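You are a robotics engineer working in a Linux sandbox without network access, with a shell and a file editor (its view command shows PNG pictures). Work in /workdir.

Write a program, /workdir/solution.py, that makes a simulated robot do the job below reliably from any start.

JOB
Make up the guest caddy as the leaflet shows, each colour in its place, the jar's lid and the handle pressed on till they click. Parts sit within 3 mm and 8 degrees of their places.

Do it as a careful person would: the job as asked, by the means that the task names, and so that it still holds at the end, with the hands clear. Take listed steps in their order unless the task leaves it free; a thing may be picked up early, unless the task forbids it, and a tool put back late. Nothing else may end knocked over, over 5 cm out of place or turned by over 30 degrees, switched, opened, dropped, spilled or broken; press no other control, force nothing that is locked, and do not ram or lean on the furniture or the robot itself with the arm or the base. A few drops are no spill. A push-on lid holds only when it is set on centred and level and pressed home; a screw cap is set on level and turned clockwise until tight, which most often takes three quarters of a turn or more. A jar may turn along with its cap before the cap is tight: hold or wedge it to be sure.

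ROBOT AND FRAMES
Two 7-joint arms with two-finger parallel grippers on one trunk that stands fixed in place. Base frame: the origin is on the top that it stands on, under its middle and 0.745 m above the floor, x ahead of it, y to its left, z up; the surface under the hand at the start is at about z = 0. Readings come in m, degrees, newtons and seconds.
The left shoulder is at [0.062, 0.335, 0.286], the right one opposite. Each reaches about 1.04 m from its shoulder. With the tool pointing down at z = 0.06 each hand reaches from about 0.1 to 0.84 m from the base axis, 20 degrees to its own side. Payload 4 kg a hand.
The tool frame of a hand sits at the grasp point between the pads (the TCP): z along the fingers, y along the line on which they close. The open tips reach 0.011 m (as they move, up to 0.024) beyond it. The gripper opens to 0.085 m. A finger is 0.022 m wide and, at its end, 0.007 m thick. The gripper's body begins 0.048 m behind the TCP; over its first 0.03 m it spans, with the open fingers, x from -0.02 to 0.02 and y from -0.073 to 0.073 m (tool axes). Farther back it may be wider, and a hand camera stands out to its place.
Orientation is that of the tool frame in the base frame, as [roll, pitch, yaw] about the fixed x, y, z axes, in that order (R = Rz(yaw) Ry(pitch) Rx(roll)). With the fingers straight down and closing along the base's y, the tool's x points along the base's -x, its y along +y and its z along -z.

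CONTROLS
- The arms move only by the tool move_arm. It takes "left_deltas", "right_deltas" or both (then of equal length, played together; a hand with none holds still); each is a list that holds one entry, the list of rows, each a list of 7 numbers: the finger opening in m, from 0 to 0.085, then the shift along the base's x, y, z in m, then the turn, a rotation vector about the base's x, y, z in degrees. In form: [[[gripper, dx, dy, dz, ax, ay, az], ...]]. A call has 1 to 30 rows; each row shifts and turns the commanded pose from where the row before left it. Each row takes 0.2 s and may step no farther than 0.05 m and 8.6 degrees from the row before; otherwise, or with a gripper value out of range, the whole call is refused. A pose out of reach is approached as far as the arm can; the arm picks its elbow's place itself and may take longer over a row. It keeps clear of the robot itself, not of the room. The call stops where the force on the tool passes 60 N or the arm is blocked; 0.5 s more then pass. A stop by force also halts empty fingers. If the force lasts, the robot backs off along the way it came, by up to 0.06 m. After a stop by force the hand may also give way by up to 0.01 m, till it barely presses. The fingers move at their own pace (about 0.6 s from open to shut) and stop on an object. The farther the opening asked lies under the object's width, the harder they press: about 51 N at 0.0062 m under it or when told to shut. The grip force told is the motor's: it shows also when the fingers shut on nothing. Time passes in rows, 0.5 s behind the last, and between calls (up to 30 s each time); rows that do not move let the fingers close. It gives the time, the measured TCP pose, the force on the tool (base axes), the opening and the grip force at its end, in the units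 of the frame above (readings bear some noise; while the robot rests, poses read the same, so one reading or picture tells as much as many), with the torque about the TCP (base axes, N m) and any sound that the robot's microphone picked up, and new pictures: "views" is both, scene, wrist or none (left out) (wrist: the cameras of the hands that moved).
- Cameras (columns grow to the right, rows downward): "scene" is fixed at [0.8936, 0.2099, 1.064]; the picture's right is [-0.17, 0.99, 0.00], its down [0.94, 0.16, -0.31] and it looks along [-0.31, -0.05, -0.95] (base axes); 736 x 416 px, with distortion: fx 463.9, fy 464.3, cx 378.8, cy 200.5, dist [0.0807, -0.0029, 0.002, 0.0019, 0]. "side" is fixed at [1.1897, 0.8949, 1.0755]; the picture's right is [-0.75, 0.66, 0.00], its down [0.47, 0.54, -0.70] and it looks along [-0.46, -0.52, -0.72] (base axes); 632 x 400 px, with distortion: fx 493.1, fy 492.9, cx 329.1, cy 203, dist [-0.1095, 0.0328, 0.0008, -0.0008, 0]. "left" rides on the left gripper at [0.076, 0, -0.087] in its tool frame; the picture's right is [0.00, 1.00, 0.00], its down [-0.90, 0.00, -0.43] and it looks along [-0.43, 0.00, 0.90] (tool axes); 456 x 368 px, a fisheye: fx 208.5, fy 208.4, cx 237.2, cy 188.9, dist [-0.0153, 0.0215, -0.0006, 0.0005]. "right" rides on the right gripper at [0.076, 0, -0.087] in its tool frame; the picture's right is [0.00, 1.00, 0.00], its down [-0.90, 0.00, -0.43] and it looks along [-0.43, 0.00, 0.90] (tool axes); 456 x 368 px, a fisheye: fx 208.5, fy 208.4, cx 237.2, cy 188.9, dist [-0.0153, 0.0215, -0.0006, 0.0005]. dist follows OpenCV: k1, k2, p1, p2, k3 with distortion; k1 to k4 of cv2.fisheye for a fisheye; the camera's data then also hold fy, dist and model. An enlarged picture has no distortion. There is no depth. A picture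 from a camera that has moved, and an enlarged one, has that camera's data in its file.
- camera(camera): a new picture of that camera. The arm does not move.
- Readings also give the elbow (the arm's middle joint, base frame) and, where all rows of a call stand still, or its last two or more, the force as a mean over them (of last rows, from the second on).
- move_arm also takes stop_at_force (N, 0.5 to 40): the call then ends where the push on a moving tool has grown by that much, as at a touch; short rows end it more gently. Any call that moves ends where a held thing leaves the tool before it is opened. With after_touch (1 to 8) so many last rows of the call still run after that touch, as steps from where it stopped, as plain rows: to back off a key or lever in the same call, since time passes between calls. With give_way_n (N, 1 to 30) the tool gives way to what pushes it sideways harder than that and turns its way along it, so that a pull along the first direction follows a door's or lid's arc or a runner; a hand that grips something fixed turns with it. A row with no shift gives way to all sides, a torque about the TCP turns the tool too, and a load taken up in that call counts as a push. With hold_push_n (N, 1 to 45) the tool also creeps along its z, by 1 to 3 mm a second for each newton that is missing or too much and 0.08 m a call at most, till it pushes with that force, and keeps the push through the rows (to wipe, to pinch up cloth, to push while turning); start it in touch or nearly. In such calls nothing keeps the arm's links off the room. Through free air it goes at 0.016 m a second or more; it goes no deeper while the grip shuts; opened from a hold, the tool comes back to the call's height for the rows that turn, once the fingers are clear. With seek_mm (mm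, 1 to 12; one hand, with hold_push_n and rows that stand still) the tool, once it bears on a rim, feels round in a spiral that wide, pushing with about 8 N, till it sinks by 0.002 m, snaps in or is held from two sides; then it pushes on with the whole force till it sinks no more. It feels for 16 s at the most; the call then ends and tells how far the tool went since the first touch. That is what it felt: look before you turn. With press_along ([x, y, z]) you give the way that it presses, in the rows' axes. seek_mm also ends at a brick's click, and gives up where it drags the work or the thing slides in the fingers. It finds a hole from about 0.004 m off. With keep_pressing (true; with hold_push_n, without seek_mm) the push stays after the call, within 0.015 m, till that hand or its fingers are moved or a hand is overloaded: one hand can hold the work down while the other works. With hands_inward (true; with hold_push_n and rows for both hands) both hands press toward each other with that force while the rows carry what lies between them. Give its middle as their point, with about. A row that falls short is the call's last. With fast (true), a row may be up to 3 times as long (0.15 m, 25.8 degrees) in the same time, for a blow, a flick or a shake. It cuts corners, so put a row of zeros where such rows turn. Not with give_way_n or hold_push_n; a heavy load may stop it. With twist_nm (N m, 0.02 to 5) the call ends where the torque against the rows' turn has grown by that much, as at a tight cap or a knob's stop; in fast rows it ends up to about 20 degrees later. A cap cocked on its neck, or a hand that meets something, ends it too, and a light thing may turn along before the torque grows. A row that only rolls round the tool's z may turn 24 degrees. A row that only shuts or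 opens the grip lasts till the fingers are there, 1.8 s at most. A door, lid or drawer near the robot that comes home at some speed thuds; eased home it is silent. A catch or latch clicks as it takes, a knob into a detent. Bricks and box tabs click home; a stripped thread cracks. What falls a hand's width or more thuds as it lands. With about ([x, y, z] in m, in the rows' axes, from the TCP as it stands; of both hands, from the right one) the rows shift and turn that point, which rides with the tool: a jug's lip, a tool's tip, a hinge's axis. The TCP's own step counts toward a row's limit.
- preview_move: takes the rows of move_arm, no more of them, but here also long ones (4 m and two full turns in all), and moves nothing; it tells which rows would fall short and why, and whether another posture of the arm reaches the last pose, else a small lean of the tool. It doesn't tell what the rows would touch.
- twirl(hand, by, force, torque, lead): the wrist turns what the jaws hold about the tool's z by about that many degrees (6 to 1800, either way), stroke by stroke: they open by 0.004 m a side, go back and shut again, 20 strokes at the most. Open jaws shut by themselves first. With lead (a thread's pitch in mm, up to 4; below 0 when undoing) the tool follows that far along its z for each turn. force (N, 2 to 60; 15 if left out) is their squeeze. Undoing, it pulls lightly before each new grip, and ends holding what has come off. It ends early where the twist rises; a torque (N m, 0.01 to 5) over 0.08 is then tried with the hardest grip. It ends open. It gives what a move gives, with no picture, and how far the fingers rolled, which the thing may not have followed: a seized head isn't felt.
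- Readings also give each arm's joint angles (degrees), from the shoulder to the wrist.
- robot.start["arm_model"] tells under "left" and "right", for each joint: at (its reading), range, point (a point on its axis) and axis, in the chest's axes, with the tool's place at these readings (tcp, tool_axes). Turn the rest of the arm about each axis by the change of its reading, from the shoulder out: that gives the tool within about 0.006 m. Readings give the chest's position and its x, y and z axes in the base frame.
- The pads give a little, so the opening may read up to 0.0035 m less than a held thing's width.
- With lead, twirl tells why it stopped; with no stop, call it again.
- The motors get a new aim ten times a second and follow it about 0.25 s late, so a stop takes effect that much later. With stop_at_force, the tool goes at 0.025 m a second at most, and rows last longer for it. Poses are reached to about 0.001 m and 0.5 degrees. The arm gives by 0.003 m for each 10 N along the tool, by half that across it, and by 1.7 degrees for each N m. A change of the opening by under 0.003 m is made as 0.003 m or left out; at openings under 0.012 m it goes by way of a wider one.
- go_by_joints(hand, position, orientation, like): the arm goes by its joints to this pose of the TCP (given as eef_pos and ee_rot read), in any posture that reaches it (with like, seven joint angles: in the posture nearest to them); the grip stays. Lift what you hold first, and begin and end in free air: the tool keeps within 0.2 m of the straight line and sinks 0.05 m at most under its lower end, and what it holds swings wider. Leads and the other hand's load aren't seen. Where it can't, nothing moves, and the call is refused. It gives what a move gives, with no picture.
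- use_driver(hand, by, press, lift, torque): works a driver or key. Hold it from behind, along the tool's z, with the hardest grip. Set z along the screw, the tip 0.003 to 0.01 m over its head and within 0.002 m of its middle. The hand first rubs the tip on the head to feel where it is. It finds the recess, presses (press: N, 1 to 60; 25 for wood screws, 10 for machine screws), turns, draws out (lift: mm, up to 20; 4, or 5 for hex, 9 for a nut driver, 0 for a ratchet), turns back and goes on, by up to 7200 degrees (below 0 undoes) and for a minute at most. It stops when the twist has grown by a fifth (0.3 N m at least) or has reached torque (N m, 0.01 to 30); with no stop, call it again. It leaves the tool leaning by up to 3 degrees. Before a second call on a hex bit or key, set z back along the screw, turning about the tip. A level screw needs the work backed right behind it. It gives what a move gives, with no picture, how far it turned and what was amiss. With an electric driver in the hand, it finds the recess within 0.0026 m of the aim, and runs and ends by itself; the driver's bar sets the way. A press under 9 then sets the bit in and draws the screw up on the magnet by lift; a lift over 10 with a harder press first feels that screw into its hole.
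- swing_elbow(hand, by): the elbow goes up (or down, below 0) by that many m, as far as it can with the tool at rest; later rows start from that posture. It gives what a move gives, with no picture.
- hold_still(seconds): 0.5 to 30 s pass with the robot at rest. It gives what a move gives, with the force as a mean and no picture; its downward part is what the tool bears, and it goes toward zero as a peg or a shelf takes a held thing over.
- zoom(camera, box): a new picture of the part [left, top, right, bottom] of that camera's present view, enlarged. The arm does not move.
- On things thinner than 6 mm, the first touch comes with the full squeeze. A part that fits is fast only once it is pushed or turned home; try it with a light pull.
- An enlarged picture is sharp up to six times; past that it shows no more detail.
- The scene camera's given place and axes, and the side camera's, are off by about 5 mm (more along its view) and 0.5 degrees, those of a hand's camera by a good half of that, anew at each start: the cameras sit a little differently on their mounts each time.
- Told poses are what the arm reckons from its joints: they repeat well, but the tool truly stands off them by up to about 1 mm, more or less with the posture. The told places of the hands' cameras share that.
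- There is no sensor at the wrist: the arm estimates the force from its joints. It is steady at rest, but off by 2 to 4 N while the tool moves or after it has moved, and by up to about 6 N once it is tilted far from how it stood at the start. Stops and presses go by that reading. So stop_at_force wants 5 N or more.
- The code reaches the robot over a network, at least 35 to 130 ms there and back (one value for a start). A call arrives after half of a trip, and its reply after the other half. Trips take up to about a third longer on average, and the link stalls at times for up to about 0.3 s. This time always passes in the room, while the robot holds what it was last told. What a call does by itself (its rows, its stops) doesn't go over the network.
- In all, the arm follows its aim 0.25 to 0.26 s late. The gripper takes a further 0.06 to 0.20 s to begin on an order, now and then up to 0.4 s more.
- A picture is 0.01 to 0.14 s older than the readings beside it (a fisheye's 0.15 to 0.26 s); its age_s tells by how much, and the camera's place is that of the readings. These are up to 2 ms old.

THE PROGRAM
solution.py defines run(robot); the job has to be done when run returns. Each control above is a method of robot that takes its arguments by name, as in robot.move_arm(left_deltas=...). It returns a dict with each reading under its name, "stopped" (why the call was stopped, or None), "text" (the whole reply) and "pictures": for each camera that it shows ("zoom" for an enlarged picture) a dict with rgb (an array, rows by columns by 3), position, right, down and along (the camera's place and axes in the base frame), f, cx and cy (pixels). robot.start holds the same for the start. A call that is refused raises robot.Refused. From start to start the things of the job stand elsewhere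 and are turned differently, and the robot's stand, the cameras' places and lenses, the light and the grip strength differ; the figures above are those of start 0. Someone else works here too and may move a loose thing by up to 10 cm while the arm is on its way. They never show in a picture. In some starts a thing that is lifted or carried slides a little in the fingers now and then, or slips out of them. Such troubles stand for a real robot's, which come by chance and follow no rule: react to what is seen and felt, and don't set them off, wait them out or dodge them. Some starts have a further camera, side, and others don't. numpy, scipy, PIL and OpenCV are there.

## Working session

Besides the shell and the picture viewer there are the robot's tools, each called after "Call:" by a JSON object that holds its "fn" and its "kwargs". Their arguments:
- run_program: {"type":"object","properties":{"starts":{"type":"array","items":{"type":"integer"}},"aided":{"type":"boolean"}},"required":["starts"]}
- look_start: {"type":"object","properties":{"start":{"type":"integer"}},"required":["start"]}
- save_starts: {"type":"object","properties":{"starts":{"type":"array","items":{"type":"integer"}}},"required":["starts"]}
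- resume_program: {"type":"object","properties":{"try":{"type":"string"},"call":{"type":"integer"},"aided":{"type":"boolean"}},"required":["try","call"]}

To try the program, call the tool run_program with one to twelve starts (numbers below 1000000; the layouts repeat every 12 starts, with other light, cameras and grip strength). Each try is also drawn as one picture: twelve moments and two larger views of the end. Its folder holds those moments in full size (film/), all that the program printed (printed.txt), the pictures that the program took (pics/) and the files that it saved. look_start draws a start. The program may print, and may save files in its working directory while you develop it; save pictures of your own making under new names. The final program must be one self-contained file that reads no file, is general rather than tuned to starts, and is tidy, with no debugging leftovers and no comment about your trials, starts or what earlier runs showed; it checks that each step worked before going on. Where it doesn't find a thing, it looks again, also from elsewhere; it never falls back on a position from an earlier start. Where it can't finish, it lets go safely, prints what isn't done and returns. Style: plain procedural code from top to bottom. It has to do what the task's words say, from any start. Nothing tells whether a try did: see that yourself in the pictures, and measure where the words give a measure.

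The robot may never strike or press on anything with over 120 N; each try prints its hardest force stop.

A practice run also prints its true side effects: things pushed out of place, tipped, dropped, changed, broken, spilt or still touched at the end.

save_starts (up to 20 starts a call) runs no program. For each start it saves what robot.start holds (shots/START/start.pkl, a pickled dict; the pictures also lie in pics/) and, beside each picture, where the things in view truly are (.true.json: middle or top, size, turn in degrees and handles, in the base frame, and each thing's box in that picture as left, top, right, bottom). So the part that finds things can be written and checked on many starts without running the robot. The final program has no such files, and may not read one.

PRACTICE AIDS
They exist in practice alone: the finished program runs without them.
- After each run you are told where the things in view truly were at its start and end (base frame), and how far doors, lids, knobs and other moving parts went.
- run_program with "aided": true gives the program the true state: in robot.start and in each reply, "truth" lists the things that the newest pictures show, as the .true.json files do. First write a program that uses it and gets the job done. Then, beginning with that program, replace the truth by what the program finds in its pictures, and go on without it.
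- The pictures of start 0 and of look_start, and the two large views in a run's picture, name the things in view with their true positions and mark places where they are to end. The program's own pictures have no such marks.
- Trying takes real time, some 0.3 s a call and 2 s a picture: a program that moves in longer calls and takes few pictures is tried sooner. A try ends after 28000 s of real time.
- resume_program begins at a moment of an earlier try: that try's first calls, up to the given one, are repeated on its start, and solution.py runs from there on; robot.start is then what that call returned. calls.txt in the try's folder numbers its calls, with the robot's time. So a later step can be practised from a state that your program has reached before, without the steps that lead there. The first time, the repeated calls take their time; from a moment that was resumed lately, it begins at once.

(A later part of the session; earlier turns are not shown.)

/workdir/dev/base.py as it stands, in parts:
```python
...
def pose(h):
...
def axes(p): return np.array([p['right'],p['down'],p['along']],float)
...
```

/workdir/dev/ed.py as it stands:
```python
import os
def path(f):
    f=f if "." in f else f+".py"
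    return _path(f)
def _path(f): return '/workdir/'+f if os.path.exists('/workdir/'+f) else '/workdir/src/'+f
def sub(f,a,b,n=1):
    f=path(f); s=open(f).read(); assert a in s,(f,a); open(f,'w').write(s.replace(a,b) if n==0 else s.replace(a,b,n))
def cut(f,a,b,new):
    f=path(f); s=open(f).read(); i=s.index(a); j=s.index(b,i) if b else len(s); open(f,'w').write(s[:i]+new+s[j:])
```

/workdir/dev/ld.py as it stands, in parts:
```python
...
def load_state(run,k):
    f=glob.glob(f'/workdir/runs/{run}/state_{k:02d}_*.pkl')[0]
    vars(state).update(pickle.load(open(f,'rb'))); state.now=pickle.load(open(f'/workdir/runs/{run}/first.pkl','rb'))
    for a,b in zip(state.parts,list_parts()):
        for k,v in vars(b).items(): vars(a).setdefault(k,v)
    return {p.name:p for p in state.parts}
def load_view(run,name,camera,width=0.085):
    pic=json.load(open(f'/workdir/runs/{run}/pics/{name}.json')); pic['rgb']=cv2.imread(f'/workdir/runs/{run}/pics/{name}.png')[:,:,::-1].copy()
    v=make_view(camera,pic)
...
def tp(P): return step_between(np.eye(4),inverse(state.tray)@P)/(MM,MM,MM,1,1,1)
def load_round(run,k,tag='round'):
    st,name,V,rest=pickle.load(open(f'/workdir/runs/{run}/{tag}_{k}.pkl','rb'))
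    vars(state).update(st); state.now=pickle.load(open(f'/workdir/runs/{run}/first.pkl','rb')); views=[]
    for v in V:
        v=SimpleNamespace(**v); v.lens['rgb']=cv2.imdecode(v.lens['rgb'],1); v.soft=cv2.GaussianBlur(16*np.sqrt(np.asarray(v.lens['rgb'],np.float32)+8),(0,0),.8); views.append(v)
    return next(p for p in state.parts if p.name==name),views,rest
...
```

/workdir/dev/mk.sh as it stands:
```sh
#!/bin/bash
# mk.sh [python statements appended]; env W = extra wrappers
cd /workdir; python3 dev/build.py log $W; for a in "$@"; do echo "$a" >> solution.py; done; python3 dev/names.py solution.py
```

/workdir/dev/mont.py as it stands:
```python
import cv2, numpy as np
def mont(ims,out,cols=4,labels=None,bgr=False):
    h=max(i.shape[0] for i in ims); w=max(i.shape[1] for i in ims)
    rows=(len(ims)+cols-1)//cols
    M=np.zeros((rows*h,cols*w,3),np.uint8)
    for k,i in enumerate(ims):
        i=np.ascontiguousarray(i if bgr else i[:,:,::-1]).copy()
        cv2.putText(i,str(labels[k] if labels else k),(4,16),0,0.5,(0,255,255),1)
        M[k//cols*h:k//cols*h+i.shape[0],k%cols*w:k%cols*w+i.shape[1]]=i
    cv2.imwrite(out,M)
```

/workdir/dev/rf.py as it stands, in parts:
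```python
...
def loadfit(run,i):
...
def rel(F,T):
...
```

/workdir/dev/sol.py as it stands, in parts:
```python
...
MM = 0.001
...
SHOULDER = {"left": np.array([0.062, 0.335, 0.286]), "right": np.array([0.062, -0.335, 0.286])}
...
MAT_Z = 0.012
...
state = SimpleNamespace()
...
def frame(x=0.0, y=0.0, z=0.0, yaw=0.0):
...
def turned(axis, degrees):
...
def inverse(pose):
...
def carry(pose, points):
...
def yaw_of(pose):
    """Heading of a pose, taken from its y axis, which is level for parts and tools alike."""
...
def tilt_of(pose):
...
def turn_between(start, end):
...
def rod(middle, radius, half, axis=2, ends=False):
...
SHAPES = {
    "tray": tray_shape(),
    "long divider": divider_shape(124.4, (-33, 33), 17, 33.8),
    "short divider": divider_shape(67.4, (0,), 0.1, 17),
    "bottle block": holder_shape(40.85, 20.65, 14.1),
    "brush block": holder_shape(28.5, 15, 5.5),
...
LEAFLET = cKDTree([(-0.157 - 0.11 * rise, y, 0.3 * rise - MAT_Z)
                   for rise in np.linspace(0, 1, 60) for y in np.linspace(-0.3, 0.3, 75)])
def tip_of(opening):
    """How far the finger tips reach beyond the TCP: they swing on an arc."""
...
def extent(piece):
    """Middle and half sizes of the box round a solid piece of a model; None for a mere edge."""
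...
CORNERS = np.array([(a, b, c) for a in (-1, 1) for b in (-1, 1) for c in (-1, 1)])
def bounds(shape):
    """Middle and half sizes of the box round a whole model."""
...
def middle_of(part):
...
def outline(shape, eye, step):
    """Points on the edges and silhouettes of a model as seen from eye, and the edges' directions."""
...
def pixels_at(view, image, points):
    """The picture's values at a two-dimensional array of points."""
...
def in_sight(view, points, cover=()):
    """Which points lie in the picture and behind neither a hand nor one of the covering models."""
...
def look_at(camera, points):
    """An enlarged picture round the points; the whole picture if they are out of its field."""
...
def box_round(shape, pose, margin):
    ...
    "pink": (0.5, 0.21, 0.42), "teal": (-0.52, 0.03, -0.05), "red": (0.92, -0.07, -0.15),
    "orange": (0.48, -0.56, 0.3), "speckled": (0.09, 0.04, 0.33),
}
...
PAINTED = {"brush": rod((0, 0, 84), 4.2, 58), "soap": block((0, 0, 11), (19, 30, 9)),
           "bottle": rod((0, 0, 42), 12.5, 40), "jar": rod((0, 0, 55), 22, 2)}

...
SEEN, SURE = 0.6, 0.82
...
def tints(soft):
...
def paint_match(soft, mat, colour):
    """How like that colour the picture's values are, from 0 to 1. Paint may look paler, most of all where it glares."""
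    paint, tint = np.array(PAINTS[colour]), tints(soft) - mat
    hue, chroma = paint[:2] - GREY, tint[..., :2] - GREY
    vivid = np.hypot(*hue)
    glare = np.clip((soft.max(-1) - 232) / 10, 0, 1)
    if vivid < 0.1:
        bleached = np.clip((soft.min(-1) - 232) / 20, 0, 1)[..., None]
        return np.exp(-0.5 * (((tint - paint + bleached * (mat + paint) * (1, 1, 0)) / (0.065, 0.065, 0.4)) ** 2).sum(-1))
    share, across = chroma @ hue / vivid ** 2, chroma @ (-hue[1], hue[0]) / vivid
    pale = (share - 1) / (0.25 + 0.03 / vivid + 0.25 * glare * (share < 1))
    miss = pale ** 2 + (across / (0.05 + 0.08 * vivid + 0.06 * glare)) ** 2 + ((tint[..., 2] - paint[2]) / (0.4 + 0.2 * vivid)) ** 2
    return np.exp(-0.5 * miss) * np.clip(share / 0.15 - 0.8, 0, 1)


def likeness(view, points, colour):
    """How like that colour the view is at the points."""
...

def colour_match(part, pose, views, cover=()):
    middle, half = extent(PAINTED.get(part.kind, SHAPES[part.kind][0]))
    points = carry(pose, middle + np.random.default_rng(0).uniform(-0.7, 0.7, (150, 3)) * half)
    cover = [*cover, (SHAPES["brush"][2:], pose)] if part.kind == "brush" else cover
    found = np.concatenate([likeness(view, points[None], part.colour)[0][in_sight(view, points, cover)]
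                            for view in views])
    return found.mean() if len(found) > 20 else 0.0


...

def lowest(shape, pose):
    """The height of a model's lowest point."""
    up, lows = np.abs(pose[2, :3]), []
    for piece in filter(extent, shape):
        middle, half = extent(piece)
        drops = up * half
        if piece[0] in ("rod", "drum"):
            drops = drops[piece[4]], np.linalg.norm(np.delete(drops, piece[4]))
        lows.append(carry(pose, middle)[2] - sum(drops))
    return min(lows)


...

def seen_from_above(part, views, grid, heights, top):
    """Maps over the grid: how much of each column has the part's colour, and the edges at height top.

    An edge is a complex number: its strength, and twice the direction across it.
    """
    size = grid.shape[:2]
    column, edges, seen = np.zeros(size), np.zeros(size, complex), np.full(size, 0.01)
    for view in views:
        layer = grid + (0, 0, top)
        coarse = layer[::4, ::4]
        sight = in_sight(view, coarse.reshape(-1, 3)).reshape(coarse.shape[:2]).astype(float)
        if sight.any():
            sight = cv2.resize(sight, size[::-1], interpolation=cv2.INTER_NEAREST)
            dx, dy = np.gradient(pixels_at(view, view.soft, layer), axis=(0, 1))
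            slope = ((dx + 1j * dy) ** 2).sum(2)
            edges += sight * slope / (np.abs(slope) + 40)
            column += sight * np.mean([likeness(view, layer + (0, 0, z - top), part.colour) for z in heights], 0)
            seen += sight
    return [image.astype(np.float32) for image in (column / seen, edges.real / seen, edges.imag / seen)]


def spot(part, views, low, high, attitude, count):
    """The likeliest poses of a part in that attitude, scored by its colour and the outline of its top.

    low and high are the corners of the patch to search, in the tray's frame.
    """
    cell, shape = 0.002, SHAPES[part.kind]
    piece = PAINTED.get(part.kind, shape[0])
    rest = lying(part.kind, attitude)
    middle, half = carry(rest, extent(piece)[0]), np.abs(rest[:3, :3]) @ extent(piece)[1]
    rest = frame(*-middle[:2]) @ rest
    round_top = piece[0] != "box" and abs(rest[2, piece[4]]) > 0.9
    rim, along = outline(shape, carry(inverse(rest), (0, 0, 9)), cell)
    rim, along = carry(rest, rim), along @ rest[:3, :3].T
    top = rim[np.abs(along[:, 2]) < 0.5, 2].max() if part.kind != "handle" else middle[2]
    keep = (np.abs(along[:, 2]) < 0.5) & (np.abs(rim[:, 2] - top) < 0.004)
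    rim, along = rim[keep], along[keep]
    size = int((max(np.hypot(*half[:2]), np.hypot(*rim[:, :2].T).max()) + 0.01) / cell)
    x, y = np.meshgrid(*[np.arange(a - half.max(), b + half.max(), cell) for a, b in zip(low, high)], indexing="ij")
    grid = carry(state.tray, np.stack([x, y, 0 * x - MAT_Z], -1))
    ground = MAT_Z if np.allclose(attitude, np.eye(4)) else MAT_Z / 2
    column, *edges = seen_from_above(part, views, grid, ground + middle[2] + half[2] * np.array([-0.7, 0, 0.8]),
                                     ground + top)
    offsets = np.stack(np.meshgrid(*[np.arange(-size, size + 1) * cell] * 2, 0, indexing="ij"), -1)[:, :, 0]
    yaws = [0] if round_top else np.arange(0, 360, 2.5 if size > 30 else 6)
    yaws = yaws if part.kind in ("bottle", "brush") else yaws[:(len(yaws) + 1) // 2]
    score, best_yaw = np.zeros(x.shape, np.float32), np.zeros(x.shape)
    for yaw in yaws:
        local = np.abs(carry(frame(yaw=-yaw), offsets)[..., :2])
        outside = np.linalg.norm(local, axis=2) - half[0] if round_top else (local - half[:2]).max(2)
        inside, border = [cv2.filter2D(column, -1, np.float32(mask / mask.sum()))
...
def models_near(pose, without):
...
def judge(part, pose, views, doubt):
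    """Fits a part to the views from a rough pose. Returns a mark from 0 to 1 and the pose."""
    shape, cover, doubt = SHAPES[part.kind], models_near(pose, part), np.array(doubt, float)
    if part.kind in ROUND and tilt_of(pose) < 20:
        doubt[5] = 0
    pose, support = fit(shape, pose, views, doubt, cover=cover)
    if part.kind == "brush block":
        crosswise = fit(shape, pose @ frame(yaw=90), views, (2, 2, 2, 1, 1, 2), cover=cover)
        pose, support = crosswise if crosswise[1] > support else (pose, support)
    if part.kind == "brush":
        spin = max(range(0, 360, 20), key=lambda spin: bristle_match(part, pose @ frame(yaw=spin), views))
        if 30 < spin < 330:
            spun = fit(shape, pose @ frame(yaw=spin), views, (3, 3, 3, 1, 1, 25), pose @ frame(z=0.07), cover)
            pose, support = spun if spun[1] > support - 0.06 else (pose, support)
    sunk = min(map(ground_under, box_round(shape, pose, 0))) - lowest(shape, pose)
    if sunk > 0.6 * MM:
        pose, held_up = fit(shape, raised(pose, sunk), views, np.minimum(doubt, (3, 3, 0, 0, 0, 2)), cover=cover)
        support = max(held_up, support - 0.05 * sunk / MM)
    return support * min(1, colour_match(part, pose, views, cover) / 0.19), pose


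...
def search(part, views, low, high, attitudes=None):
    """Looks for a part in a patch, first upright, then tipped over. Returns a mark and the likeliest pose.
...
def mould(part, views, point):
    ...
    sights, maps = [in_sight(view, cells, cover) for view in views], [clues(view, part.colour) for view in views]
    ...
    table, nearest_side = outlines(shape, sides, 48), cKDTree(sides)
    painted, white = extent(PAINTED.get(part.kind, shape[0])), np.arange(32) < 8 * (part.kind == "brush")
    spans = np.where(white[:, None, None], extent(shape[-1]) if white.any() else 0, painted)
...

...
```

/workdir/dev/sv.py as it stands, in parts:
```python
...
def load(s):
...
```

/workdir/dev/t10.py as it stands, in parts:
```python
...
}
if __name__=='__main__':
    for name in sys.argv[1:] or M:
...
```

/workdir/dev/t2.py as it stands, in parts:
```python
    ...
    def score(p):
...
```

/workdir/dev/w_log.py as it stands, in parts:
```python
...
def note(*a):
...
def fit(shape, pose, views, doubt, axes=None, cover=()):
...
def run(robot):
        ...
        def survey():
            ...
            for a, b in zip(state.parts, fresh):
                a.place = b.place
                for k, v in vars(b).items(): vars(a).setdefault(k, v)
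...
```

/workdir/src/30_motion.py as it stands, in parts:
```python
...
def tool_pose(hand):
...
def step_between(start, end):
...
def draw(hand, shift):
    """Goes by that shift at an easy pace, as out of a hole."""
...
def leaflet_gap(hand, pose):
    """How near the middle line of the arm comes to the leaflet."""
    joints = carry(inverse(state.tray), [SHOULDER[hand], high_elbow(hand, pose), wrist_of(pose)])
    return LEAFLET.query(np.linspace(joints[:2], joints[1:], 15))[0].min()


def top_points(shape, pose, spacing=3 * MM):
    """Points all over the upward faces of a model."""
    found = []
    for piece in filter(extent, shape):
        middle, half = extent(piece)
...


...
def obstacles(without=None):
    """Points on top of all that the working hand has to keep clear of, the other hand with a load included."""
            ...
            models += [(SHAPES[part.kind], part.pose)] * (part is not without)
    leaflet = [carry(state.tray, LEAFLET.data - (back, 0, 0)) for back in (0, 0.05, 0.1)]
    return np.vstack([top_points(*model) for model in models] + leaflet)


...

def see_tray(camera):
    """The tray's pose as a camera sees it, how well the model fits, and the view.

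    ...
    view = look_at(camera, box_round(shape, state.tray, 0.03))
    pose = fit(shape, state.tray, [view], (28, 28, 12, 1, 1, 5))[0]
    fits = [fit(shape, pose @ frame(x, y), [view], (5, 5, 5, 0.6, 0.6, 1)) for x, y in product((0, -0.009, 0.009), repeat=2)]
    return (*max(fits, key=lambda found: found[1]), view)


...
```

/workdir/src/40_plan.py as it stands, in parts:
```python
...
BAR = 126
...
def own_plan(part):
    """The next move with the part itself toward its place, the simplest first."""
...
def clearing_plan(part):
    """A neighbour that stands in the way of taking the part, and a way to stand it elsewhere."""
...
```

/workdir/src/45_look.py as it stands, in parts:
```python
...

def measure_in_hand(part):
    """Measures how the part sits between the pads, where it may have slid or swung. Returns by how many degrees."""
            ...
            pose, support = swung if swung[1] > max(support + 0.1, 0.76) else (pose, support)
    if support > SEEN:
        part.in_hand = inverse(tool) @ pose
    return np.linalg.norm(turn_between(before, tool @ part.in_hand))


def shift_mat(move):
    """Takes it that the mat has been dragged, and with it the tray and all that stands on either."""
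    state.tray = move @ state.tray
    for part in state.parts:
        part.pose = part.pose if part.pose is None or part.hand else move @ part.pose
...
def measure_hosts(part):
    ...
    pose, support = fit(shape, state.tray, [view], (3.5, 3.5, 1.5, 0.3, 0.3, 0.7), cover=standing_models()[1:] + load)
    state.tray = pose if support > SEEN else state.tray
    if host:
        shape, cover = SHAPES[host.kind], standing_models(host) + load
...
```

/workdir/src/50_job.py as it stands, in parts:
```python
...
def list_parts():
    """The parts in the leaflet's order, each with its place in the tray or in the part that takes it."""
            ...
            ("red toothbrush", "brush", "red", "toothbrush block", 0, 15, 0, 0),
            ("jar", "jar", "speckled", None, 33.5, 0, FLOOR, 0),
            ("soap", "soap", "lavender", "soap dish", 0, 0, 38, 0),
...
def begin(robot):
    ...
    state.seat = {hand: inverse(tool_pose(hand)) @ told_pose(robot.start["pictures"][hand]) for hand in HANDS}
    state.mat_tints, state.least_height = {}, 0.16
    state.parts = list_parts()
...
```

```bash
cd /workdir; awk '/STEP jar t/{f=1} /STEP soap t/{f=0} f' runs/029_start1015/log.txt | cut -c1-170 | head -40; cat dev/t5.py; cd dev; cat > /tmp/v.py <<'EOF'
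import sys; sys.path.insert(0,'/workdir/dev')
from ld import *
part,views,rest=load_round('029_start1015',1)
print(part.name,rest[0],tp(frame(*rest[0])))
cv2.imwrite('/workdir/dev/a.png',np.hstack([v.lens['rgb'] for v in views])[:,:,::-1])
EOF
./mk.sh >/dev/null; python3 /tmp/v.py
```

```text
[555] STEP jar t 867.4 real 1153
[555] plan jar place left 0.056 0.069 15.3766
[562]    fit 90 grip jar 0.94 [ 0.33 -0.45  0.03  0.23 -0.04  0.  ]
[568] grip 54.9 25.1
[572] DROP jar
[573] LOST jar [  4.96 136.67 121.58   0.12  -0.09   0.16]
[587] dump round 1 jar
[587]    mould 0.582
[587]    mould 0.5819
[587]    mould 0.5815
[587]    mould 0.5813
[587]    mould 0.579
[587]    mould 0.5772
[587]    mould 0.5769
[587]    mould 0.5745
[587]    mould 0.5671
[587]    mould 0.5662
[587]    mould 0.5661
[587]    mould 0.5588
[587]    mould 0.5564
[587]    mould 0.555
[587]    mould 0.5538
[587]    mould 0.5528
[587]    mould 0.5524
[587]    mould 0.5516
[587]    mould 0.5495
[587]    mould 0.5438
[594]     search jar 0.1779 0.5083 [-196.31 -142.38  -12.1     0.27    0.16    0.  ]
[595]     search jar 0.653 0.5259 [ 100.23 -276.05   16.46   73.88   62.28   61.91]
[596]     search jar 0.5925 0.4407 [98.24 54.66 16.15 66.49 72.87 73.3 ]
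[597]     search jar 0.589 0.5824 [-236.71  129.16   16.63   69.36   69.99   69.47]
[598]     search jar 0.5857 0.5146 [-300.49  -30.64   15.89   67.53   72.04   71.98]
[603]     search jar 0.2016 0.2718 [-354.98   -6.32   -9.96    0.79   -0.01    0.  ]
[604]     search jar 0.1935 0.3038 [-172.68   20.92  -11.73   -0.07    0.64    0.  ]
[605]     search jar 0.1786 0.3024 [-311.29  145.95  -11.69   -0.32   -0.5    -0.  ]
[606]     search jar 0.994 0.7275 [-248.26  131.91   16.76   69.17   71.05   70.  ]
[607]     search jar 0.903 0.6429 [-247.87  181.93   16.69   69.03   71.02   70.13]
[608]     search jar 0.8661 0.7222 [-248.89  152.91   16.77   69.18   71.02   69.98]
[609]     search jar 0.8025 0.6296 [-248.24  193.03   16.7    68.98   71.08   70.2 ]
[620] dump round 2 jar
from ld import *
from mont import mont
sol.note=lambda *a:None
ims=[]
for a in sys.argv[1:]:
    run,k=a.split(':')
    part,views,rest=load_round(run,int(k)); t=time.time()
    R=mould(part,views,rest[0]); print(a,part.name,'t',round(time.time()-t,1)); F=[]
    c=frame(*bounds(SHAPES[part.kind])[0])
    for r in R:
        m,p=judge(part,r,views,(4,4,5,6,6,6)); F.append((m,p))
        print('  ',tp(r@c).round(),'->',round(m,2),tp(p@c).round(),round(tilt_of(p)),round(colour_match(part,p,views,models_near(p,part)),2))
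    for v in views:
        ims.append(cv2.resize(dbg.draw(sol,v,[(SHAPES[part.kind],best_of(F)[1])],2),None,fx=.3,fy=.3,interpolation=cv2.INTER_AREA))
mont(ims,'a.png',6)
jar [0.55 0.35 0.16] [  4.91 136.61 150.93   0.06  -0.02  -0.14]
```

View /workdir/dev/a.png

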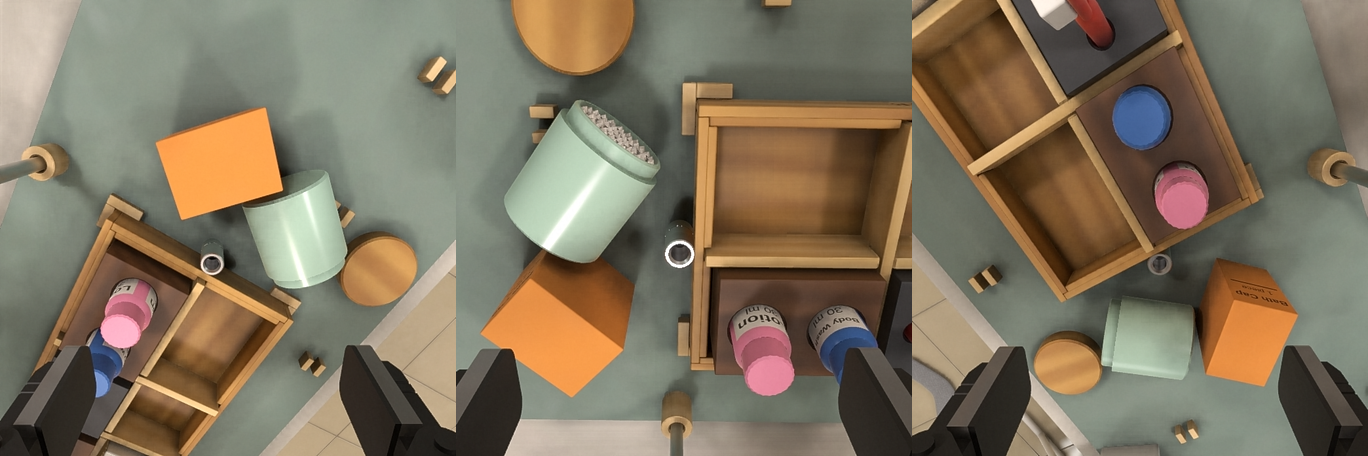

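```bash
cd /workdir/dev; cat > /tmp/v.py <<'EOF'
import sys; sys.path.insert(0,'/workdir/dev')
from ld import *
from rf import loadfit
import re
part,views,rest=load_round('029_start1015',1)
for v,px in zip(views,[(295,225),(125,195),(240,340)]):
    t=tints(v.soft[px[1]-25:px[1]+25,px[0]-25:px[0]+25]).reshape(-1,3)-np.median(state.mat_tints[v.camera],0)
    print(np.percentile(t,[10,50,90],axis=0).T.ravel())
    t=tints(v.soft).reshape(-1,3)-np.median(state.mat_tints[v.camera],0); m=(abs(t[:,0])<.05)&(abs(t[:,1])<.05); print('  mat',np.percentile(t[m,2],[5,50,75,85,95]))
for run in sorted(glob.glob('/workdir/runs/02[689]_*')):
    run=run.split('/')[-1]
    m=re.search(r'fit (\d+) grip jar (0\.9|1\.0)',open(f'/workdir/runs/{run}/log.txt').read())
    if not m: continue
    load_state(run,13); F=loadfit(run,int(m[1])); v=F.view
    d=v.pose[:2,3]-F.T[:2,3]; a=np.arctan2(d[1],d[0])+np.linspace(-.9,.9,20)
    P=np.array([[F.T[:3,3]+(.0278*np.cos(b),.0278*np.sin(b),z) for b in a] for z in np.linspace(.008,.045,10)])
    ok=in_sight(v,P.reshape(-1,3),F.cover)
    t=(tints(pixels_at(v,v.soft,P)).reshape(-1,3)-np.median(state.mat_tints[v.camera],0))[ok]
    print(run,v.camera,np.percentile(t,[10,50,90],axis=0).T.ravel())
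EOF
python3 /tmp/v.py
```

```text
[-0.08 -0.07 -0.04 -0.01 -0.01  0.01  0.65  0.74  0.82]
  mat [-0.06  0.33  0.4   0.41  0.43]
[-0.08 -0.07  0.01 -0.01 -0.    0.09  0.67  0.7   0.91]
  mat [-0.3   0.12  0.29  0.34  0.36]
[-0.08 -0.06 -0.04 -0.06 -0.02 -0.01  0.3   0.46  0.6 ]
  mat [-0.32  0.15  0.29  0.32  0.35]
026_start25 left [-0.11 -0.09 -0.07 -0.04 -0.03 -0.02  0.07  0.19  0.3 ]
026_start26 left [-0.1  -0.09 -0.08 -0.04 -0.04 -0.03 -0.04  0.11  0.26]
028_start29 left [-0.1  -0.09 -0.07 -0.05 -0.03 -0.01 -0.3  -0.06  0.21]
028_start30 left [-0.07 -0.07 -0.06 -0.08 -0.07 -0.05 -0.07  0.07  0.17]
028_start32 left [-0.08 -0.05 -0.04 -0.03 -0.03 -0.02  0.3   0.43  0.49]
028_start33 left [-0.09 -0.08 -0.07 -0.05 -0.04 -0.03  0.21  0.33  0.43]
028_start34 left [-0.08 -0.06 -0.05 -0.06 -0.05 -0.03 -0.29  0.03  0.36]
029_start1008 left [-0.09 -0.09 -0.08 -0.02 -0.02 -0.02  0.39  0.49  0.57]
029_start1009 left [-0.1  -0.09 -0.07 -0.05 -0.04 -0.02  0.15  0.26  0.33]
029_start1010 left [-0.1  -0.08 -0.07 -0.05 -0.04 -0.03  0.09  0.21  0.29]
029_start1012 left [-0.09 -0.08 -0.08 -0.04 -0.02 -0.02  0.44  0.6   0.73]
029_start1013 left [-0.09 -0.07 -0.07 -0.06 -0.04 -0.03 -0.21  0.05  0.34]
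029_start1014 left [-0.06 -0.04 -0.03 -0.07 -0.06 -0.04  0.44  0.84  0.89]
029_start1015 left [-0.12 -0.11 -0.1  -0.04 -0.04 -0.03  0.09  0.21  0.29]
029_start1016 left [-0.07 -0.05 -0.03 -0.04 -0.04 -0.03  0.25  0.36  0.4 ]
```

```bash
cd /workdir; cat > /tmp/e.py <<'EOF'
import sys; sys.path.insert(0,'/workdir/dev')
from ed import *
F='25_find'
sub(F,'''"speckled": (0.09, 0.04, 0.33),''','''"mint": (-0.08, -0.03, 0.55), "speckled": (0.09, 0.04, 0.33),''')
sub(F,''', "jar": rod((0, 0, 55), 22, 2)}''','''}''')
sub(F,'''    if vivid < 0.1:
''','''    if vivid < 0.1 or colour == "mint":
        spread = (0.035, 0.045, 0.4) if colour == "mint" else (0.065, 0.065, 0.4)
''')
sub(F,'''/ (0.065, 0.065, 0.4)) ** 2)''','''/ spread) ** 2)''')
sub(F,'''def colour_match(part, pose, views, cover=()):
    middle, half = extent(PAINTED.get(part.kind, SHAPES[part.kind][0]))
''','''def paint_of(part, pose=None):
    """The piece of a part's model that shows its colour, and that colour. An upright jar is known by what is in it."""
    if part.kind == "jar" and pose is not None and tilt_of(pose) < 30:
        return rod((0, 0, 55), 22, 2), "speckled"
    return PAINTED.get(part.kind, SHAPES[part.kind][0]), part.colour


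def colour_match(part, pose, views, cover=()):
    piece, colour = paint_of(part, pose)
    middle, half = extent(piece)
''')
sub(F,'''    found = np.concatenate([likeness(view, points[None], part.colour)[0][in_sight(view, points, cover)]
                            for view in views])
''','''    found = np.concatenate([likeness(view, points[None], colour)[0][in_sight(view, points, cover)] for view in views])
''')
sub(F,'''def seen_from_above(part, views, grid, heights, top):
    """Maps over the grid: how much of each column has the part's colour,''','''def seen_from_above(colour, views, grid, heights, top):
    """Maps over the grid: how much of each column has that colour,''')
sub(F,'''(0, 0, z - top), part.colour) for z''','''(0, 0, z - top), colour) for z''')
sub(F,'''    piece = PAINTED.get(part.kind, shape[0])
''','''    piece, colour = paint_of(part, attitude)
''')
sub(F,'''seen_from_above(part, views, grid, ground + middle[2] + half[2] * np.array([-0.7, 0, 0.8]),
                                     ground + top)''','''seen_from_above(colour, views, grid, ground + middle[2] + half[2] * np.array([-0.7, 0, 0.8]), ground + top)''')
sub(F,'''extent(PAINTED.get(part.kind, shape[0])), np.arange''','''extent(paint_of(part)[0]), np.arange''')
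sub('50_job','''("jar", "jar", "speckled",''','''("jar", "jar", "mint",''')
sub(F,'''    sunk = min(map(ground_under''','''    if behind_leaflet(carry(pose, bounds(shape)[0])):
        return 0.0, pose
    sunk = min(map(ground_under''')
sub(F,'''def lowest(shape, pose):''','''def table_frame():
    """The tray's frame as it was before any dragging of the mat."""
    return inverse(state.drag) @ state.tray


def behind_leaflet(points):
    """Which points lie where the leaflet stands, whose drawings look like the parts."""
    x, y, _ = np.moveaxis(carry(inverse(table_frame()), points), -1, 0)
    return (x < -0.165) & (np.abs(y) < 0.3)


def lowest(shape, pose):''')
sub(F,'''    found = []
    while len(found) < count''','''    score[behind_leaflet(grid)] = 0
    found = []
    while len(found) < count''')
sub('30_motion','''    joints = carry(inverse(state.tray), [SHOULDER''','''    joints = carry(inverse(table_frame()), [SHOULDER''')
sub('30_motion','''carry(state.tray, LEAFLET.data''','''carry(table_frame(), LEAFLET.data''')
sub('50_job','''    state.mat_tints, state.least_height = {}, 0.16''','''    state.mat_tints, state.least_height, state.drag = {}, 0.16, np.eye(4)''')
sub('45_look','''    state.tray = move @ state.tray
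''','''    state.tray, state.drag = move @ state.tray, move @ state.drag
''')
sub('45_look','''    state.tray = pose if support > SEEN else state.tray
''','''    if support > SEEN:
        state.tray = pose
    else:
        pose, support, _ = see_tray(hand, load)
        note('mat?', support, step_between(state.tray, pose) / (MM, MM, MM, 1, 1, 1))
        if support > 0.45:
            shift_mat(frame(*pose[:2, 3], MAT_Z, yaw_of(pose)) @ inverse(state.tray))
''')
sub('30_motion','''def see_tray(camera):''','''def see_tray(camera, cover=()):''')
sub('30_motion','''(28, 28, 12, 1, 1, 5))[0]
    fits = [fit(shape, pose @ frame(x, y), [view], (5, 5, 5, 0.6, 0.6, 1)) for x, y in product((0, -0.009, 0.009), repeat=2)]
''','''(28, 28, 12, 1, 1, 5), cover=cover)[0]
    fits = [fit(shape, pose @ frame(x, y), [view], (5, 5, 5, 0.6, 0.6, 1), cover=cover)
            for x, y in product((0, -0.009, 0.009), repeat=2)]
''')
sub('dev/ld.py','''        for k,v in vars(b).items(): vars(a).setdefault(k,v)
''','''        for k,v in vars(b).items(): vars(a).setdefault(k,v)
        a.colour=b.colour
    vars(state).setdefault('drag',np.eye(4))
''')
sub('dev/ld.py','''; views=[]
''','''; views=[]; vars(state).setdefault('drag',np.eye(4))
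    for a,b in zip(state.parts,list_parts()):
        for k,v in vars(b).items(): vars(a).setdefault(k,v)
        a.colour=b.colour
''')
sub('dev/w_log.py','''a.place = b.place''','''a.place, a.colour = b.place, b.colour''')
EOF
python3 /tmp/e.py; dev/mk.sh; cd dev; python3 t5.py 029_start1015:1; cat > /tmp/v.py <<'EOF'
import sys; sys.path.insert(0,'/workdir/dev')
from ld import *
from rf import loadfit
load_state('029_start1015',18)
for i in (152,154,163):
    F=loadfit('029_start1015',i); sol.look_at=lambda *a:F.view
    pose,s,_=see_tray('left',F.cover[-1:]); print(s,tp(pose))
    m=frame(*pose[:2,3],MAT_Z,yaw_of(pose))@inverse(state.tray)
    pose,s=fit(SHAPES['tray'],pose,[F.view],(3.5,3.5,1.5,.3,.3,.7),cover=[(a,m@b) for a,b in F.cover[:-1]]+F.cover[-1:]); print('  ',s,tp(pose))
EOF
python3 /tmp/v.py
```

```text
029_start1015:1 jar t 10.4
   [ 37. 184.  28.  85.  39.  43.] -> 0.87 [ 36. 184.  28.  84.  39.  43.] 90 0.74
   [ 36. 184.  28.  96.  18.  65.] -> 0.86 [ 36. 184.  28.  95.  18.  65.] 90 0.74
   [ 36. 184.  28.  74.  54.  27.] -> 0.85 [ 36. 184.  28.  74.  53.  27.] 90 0.75
   [  37.  184.   28.  -90.   84. -122.] -> 0.87 [  36.  184.   28.  -90.   83. -122.] 90 0.71
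0.7201946472019465 [-31.8    7.86  -0.39   0.06  -0.05  -0.15]
   0.9234234234234234 [-31.83   7.83  -0.38   0.06  -0.06  -0.12]
0.7107843137254902 [-31.91   0.58  -0.21   0.21   0.03  -0.1 ]
   0.9490740740740741 [-31.88   0.43  -0.38   0.22   0.03  -0.12]
0.7180722891566265 [-32.17   0.34  -0.66   0.1    0.01  -0.09]
   0.9166666666666666 [-32.17   0.3   -0.72   0.1    0.01  -0.1 ]
```

```bash
cd /workdir/dev; cat > /tmp/v.py <<'EOF'
import sys; sys.path.insert(0,'/workdir/dev')
from ld import *
from rf import loadfit,rel
from mont import mont
load_state('029_start1015',18); S=SHAPES['handle']; ims=[]
def vis(T,v,cover):
    p=carry(T,outline(S,carry(inverse(T),v.pose[:3,3]),.003)[0]); return in_sight(v,p,[(S,T),*cover]).sum()
for i in (119,121,124,130,135):
    F=loadfit('029_start1015',i); ims.append(dbg.draw(sol,F.view,[(S,F.T)],1,F.cover))
    print(i,vis(F.pose,F.view,F.cover),vis(F.T,F.view,F.cover))
    if i in (119,121,130):
      for r in (0,-15,15,-30,30):
        T,s=fit(S,F.axes@turned(0,r)@inverse(F.axes)@F.pose,[F.view],(3,2,6,10,6,1.5),F.axes,F.cover); print('   ',r,round(s,2),rel(F,T),vis(T,F.view,F.cover))
mont(ims,'a.png',5)
EOF
python3 /tmp/v.py
```

```text
119 187 149
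    0 0.67 [ -2.71  29.69   4.96 -13.55  -1.37   0.86] 149
    -15 0.92 [  2.65  28.36   6.42 -12.94   1.     0.18] 142
    15 0.64 [  8.36 -40.68 -19.64  20.78   4.31  -0.62] 176
    -30 0.92 [  1.43  36.68   6.43 -16.73   0.52   0.04] 151
    30 0.7 [  3.29 -58.08 -32.88  31.35   1.59  -0.32] 183
121 187 157
    0 0.81 [ -1.23  30.01   4.92 -13.57  -0.71   0.89] 152
    -15 0.92 [ -0.15  32.73   4.95 -15.03  -0.12   0.09] 113
    15 0.63 [  6.8  -38.93 -18.17  19.68   3.26  -0.41] 186
    -30 0.93 [ -1.61  38.3    4.72 -17.54  -0.71  -0.23] 147
    30 0.64 [  0.99 -57.44 -33.22  30.75   0.36   0.07] 183
124 98 96
130 147 151
    0 0.55 [-2.18  5.51 -0.45 -3.78 -1.4  -0.14] 152
    -15 0.59 [ 0.03  9.98  3.39 -6.68  0.05 -0.18] 150
    15 0.58 [-3.51  4.14 -2.07 -3.45 -2.44  0.49] 153
    -30 0.35 [ -0.07  71.08  -3.37 -46.74   0.16   0.17] 157
    30 0.22 [  1.79 -50.14 -45.51  44.68   1.99  -0.51] 160
135 91 107
```

View /workdir/dev/a.png

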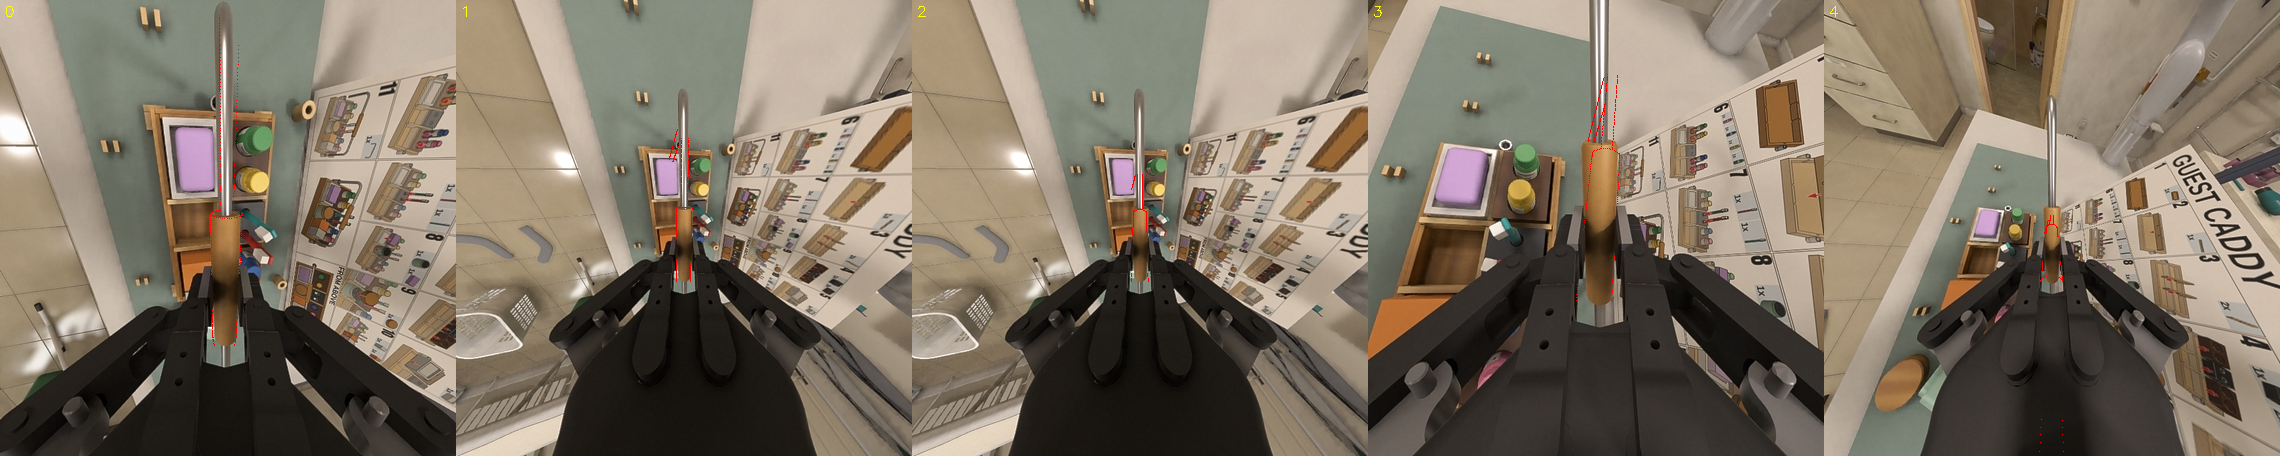

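```bash
cd /workdir; cat > /tmp/e.py <<'EOF'
import sys; sys.path.insert(0,'/workdir/dev')
from ed import *
cut('45_look','def measure_in_hand','def shift_mat','''def showing(shape, pose, view, cover):
    """How many points of a model's outline the view shows."""
    points = carry(pose, outline(shape, carry(inverse(pose), view.pose[:3, 3]), 3 * MM)[0])
    return 1 + in_sight(view, points, [(shape, pose), *cover]).sum()


def measure_in_hand(part):
    """Measures how the part sits between the pads, where it may have slid, rolled or swung. Returns by how many degrees."""
    hand, shape = part.hand, SHAPES[part.kind]
    tool = tool_pose(hand)
    pivot, cover, before = tool @ frame(z=tip_of(part.width) - 0.009), models_near(tool, part), tool @ part.in_hand
    view, roll, rolls = look_at(hand, box_round(shape, before, 0.012)), 1.8, (0,)
    if part.kind == "handle":
        pivot[:3, 3], roll, rolls = carry(before, (0, 0, BAR * MM)), 7, (0, -15, 15)
    pose, support = fit(shape, before, [view], (3, 2, 3, roll, 3, 1.5), pivot, cover)
    for turn in rolls:
        if support < (0.8 if turn else 0.88):
            slid = fit(shape, pivot @ turned(0, turn) @ inverse(pivot) @ before, [view], (3, 2, 20, roll, 6, 1.5), pivot, cover)
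            pose, support = slid if slid[1] > support + 0.08 else (pose, support)
    if support < 0.7:
        view = look_at(hand, pivot[:3, 3] + CORNERS * bounds(shape)[1].max() * 1.3)
        for turn in (0, -22, 22, -45, 45, -68, 68, -90, 90):
            swung, mark = fit(shape, pivot @ turned(1, turn) @ inverse(pivot) @ before, [view], (8, 2, 20, roll, 14, 2), pivot, cover)
            mark *= min(1, showing(shape, swung, view, cover) / showing(shape, before, view, cover)) ** 0.3
            pose, support = (swung, mark) if mark > max(support + 0.08, 0.74) else (pose, support)
    if support > SEEN:
        part.in_hand = inverse(tool) @ pose
    return np.linalg.norm(turn_between(before, tool @ part.in_hand))


''')
EOF
python3 /tmp/e.py; dev/mk.sh; cd dev; ls ../runs/029_*/failed*; cat t13.py | head -30; cat dbg.py
```

```text
../runs/029_start1010/failed_12.pkl
../runs/029_start1010/failed_18.pkl
../runs/029_start1011/failed_11.pkl
../runs/029_start1014/failed_03.pkl
../runs/029_start1014/failed_05.pkl
../runs/029_start1014/failed_06.pkl
../runs/029_start1014/failed_09.pkl
../runs/029_start1015/failed_13.pkl
../runs/029_start1015/failed_18.pkl
../runs/029_start1016/failed_13.pkl
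../runs/029_start1017/failed_01.pkl
# random tipped poses -> planning chains
from ld import *
import sol
run,name,N=sys.argv[1],sys.argv[2],int(sys.argv[3])
rng=np.random.default_rng(int(sys.argv[4]) if len(sys.argv)>4 else 0)
idx=[p.name for p in list_parts()].index(name)
for t in range(N):
    P=load_state(run,idx); part=P[name]; state.working='left'
    part.pose=None; near=cKDTree(obstacles(part)[:,:2])
    while True:
        att=[turned(0,90),turned(1,90),turned(1,90),turned(0,180)][rng.integers(0,4 if part.kind not in('bottle',) else 3)]
        if part.kind in ROUND: att=att@frame(yaw=rng.uniform(0,360))
        pose=state.tray@frame(rng.uniform(-.11,.12),rng.uniform(-.36,.36),0,rng.uniform(0,360))@lying(part.kind,att)
        m=(inverse(state.tray)@pose@frame(*bounds(SHAPES[part.kind])[0]))[:3,3]
        if near.query(top_points(SHAPES[part.kind],pose)[:,:2])[0].min()>.004 and not(abs(m[0])<.075 and abs(m[1])<.13): break
    part.pose=pose; t0=time.time(); out=[f'{m[0]*1e3:.0f},{m[1]*1e3:.0f} z{pose[:3,2].round(1)} up{np.abs(pose[2,:3]).argmax()}']
    for k in range(6):
        plan=own_plan(part) or clearing_plan(part)
        if not plan: out.append('NONE'); break
        tool=plan.part.pose@plan.grasp
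        out.append(f"{'' if plan.part is part else plan.part.name+':'}{plan.purpose[:2]} {plan.hand[0]}{plan.width*1e3:.0f} lean{180-tilt_of(tool):.0f} m{plan.merit:.0f}"+(f" t{tilt_of(plan.goal):.0f}" if plan.purpose=='rest' else ''))
        if plan.purpose!='rest': break
        plan.part.pose=plan.goal; state.working=plan.hand
    print(name,' | '.join(out),round(time.time()-t0),'s',flush=True)
import sys; sys.path.insert(0,'/workdir/dev')
import numpy as np, cv2, pickle
from mont import mont
np.set_printoptions(precision=4,suppress=True,linewidth=170)
def draw(S,view,items,k=2,cover=(),col=(255,0,0)):
    im=cv2.resize(np.asarray(view.lens['rgb']),None,fx=k,fy=k,interpolation=cv2.INTER_CUBIC)
    for shape,T in items:
        P,D=S.outline(shape,S.carry(S.inverse(T),view.pose[:3,3]),0.0012);P=S.carry(T,P)
        P=P[S.in_sight(view,P,[(shape,T),*cover])]
        for u,v in S.project(view.lens,view.pose,P):
            x,y=int(round((u+.5)*k-.5)),int(round((v+.5)*k-.5))
            im[max(y,0):y+1+(k>1),max(x,0):x+1+(k>1)]=col
    return im
```

```bash
cd /workdir; cd dev; cat > t18.py <<'EOF'
from ld import *
from mont import mont
def load_failed(a):
    run,k=a.split(':'); k=int(k)
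    load_state(run,0); vars(state).update(pickle.load(open(f'/workdir/runs/{run}/failed_{k:02d}.pkl','rb')))
    for p,b in zip(state.parts,list_parts()):
        for n,v in vars(b).items(): vars(p).setdefault(n,v)
        p.colour=b.colour; p.failed=[]
    return state.parts[k]
def topmap(part,extra=()):
    im=np.full((520,520,3),255,np.uint8); c=carry(inverse(state.tray),middle_of(part))
    def put(P,col=None):
        P=carry(inverse(state.tray),P); P=P[np.argsort(P[:,2])]
        for x,y,z in P: cv2.circle(im,(int(260+(y-c[1])*1500),int(260+(x-c[0])*1500)),2,col or [int(v) for v in cv2.applyColorMap(np.uint8([[np.clip(z/.14*255,0,255)]]),cv2.COLORMAP_JET)[0,0]][::-1],-1)
    put(obstacles(part)); put(carry(part.pose,outline(SHAPES[part.kind],np.array([1,1,9.]),.002)[0]),(0,0,0))
    for P in extra: put(P,(255,0,255))
    return im
if __name__=='__main__':
    ims=[]
    for a in sys.argv[1:]:
        part=load_failed(a); c=frame(*bounds(SHAPES[part.kind])[0]); print(a,part.name,tp(part.pose@c).round(),'tilt',round(tilt_of(part.pose)),'axes',(inverse(state.tray)@part.pose)[:3,:3].T.round(2).tolist())
        t=time.time(); plan=own_plan(part) or clearing_plan(part); print('   ->',plan and (plan.part.name,plan.purpose,plan.hand,plan.merit),round(time.time()-t))
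        ims.append(topmap(part))
    mont(ims,'a.png',4)
EOF
python3 t18.py 029_start1010:12 029_start1010:18 029_start1011:11 029_start1017:1; awk '/STEP teal/{f=1} /STEP jar t/{f=0} f' ../runs/029_start1016/log.txt | grep -v "search\|mould\|doubted" | cut -c1-150 | head -70
```

```text
Still running in the background as job /tmp/bash_jobs.1000/e7836ccc3aa6 (pid 10613).
```

View /workdir/dev/a.png

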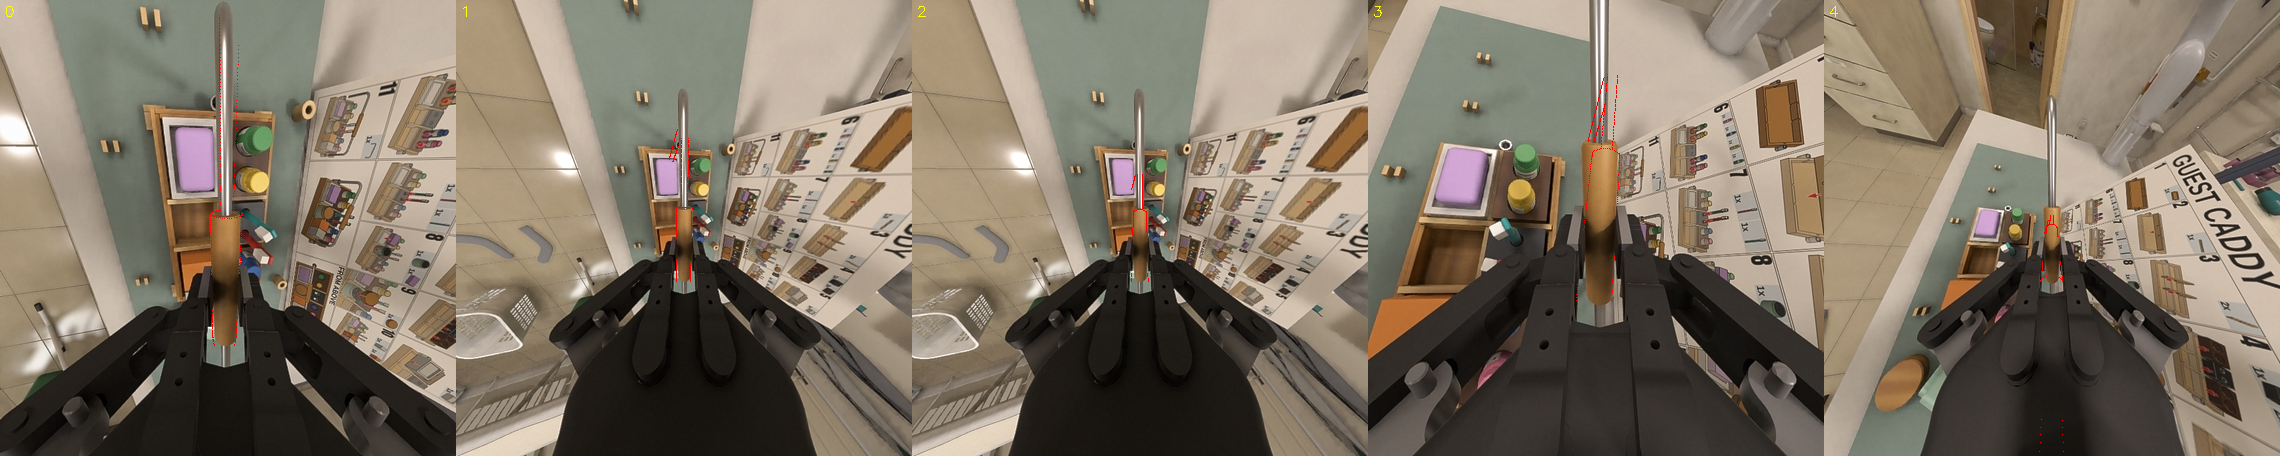

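```bash
sleep 20; cat /tmp/bash_jobs.1000/e7836ccc3aa6/stdout; cat /tmp/bash_jobs.1000/e7836ccc3aa6/stderr; top -bn1 | head -12
```

```text
top - 12:14:32 up 10:16,  0 users,  load average: 1.01, 0.92, 0.59
Tasks: 84 total, 2 running, 82 sleep, 0 d-sleep, 0 stopped, 0 zombie
%Cpu(s): 51.2 us,  2.4 sy,  0.0 ni, 43.9 id,  0.0 wa,  0.0 hi,  2.4 si,  0.0 st 
MiB Mem :   3984.7 total,   3433.0 free,    415.8 used,    406.2 buff/cache     
MiB Swap:      0.0 total,      0.0 free,      0.0 used.   3568.9 avail Mem 

  PID USER      PR  NI    VIRT    RES    SHR S  %CPU  %MEM     TIME+ COMMAND
10616 agent     20   0  502044 105464  53404 R  99.0   2.6  10:07.76 python3.13
    1 root      10 -10   67576  14548  10076 S   0.0   0.4   2:54.01 process_a+
    2 root      20   0       0      0      0 S   0.0   0.0   0:00.01 kthreadd
    3 root      20   0       0      0      0 S   0.0   0.0   0:00.00 pool_work+
    4 root       0 -20       0      0      0 I   0.0   0.0   0:00.00 kworker/R+
```

```bash
cd /workdir; cat dev/slips.py; python3 dev/slips.py 2>&1 | cut -c1-170 | tail -50; cat /tmp/bash_jobs.1000/e7836ccc3aa6/stdout
```

```text
import re,glob,sys,numpy as np
from collections import Counter
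n=Counter()
for pat in sys.argv[1:]:
  for d in sorted(glob.glob('/workdir/runs/'+pat+'*'),key=lambda s:(s.split('_start')[0],int(s.split('start')[-1]))):
    ev=[];step='';best={}
    try: L=open(d+'/log.txt').read().split('\n')
    except Exception: continue
    for l in L:
        l=re.sub(r'\s+',' ',l).replace('[ ','[')
        m=re.match(r'\[(\d+)\] STEP (.*) t ',l)
        if m: step=m[2]
        m=re.match(r'\[(\d+)\] fit \d+ measure_in_hand (.*?) ([\d.]+) \[(.*)\]',l)
        if m:
            v=[float(x) for x in m[4].split()]; k=int(m[1])
            if float(m[3])>best.get(k,(0,))[0]: best[k]=(float(m[3]),m[2],v)
        m=re.match(r'\[(\d+)\] LOST (.*?) \[(.*)\]',l)
        if m: ev.append((int(m[1]),'LOST '+m[2]+' z%d'%float(m[3].split()[2])))
    ev+=[(k,'%s %.0f'%(b[1],b[2][2])+(' rot%.0f'%b[2][4] if abs(b[2][4])>3 else '')) for k,b in best.items() if b[0]>.8 and (b[2][2]>3.2 or abs(b[2][4])>3)]
    print(d.split('/')[-1],'; '.join(f'[{k}] {e}' for k,e in sorted(ev)))
```

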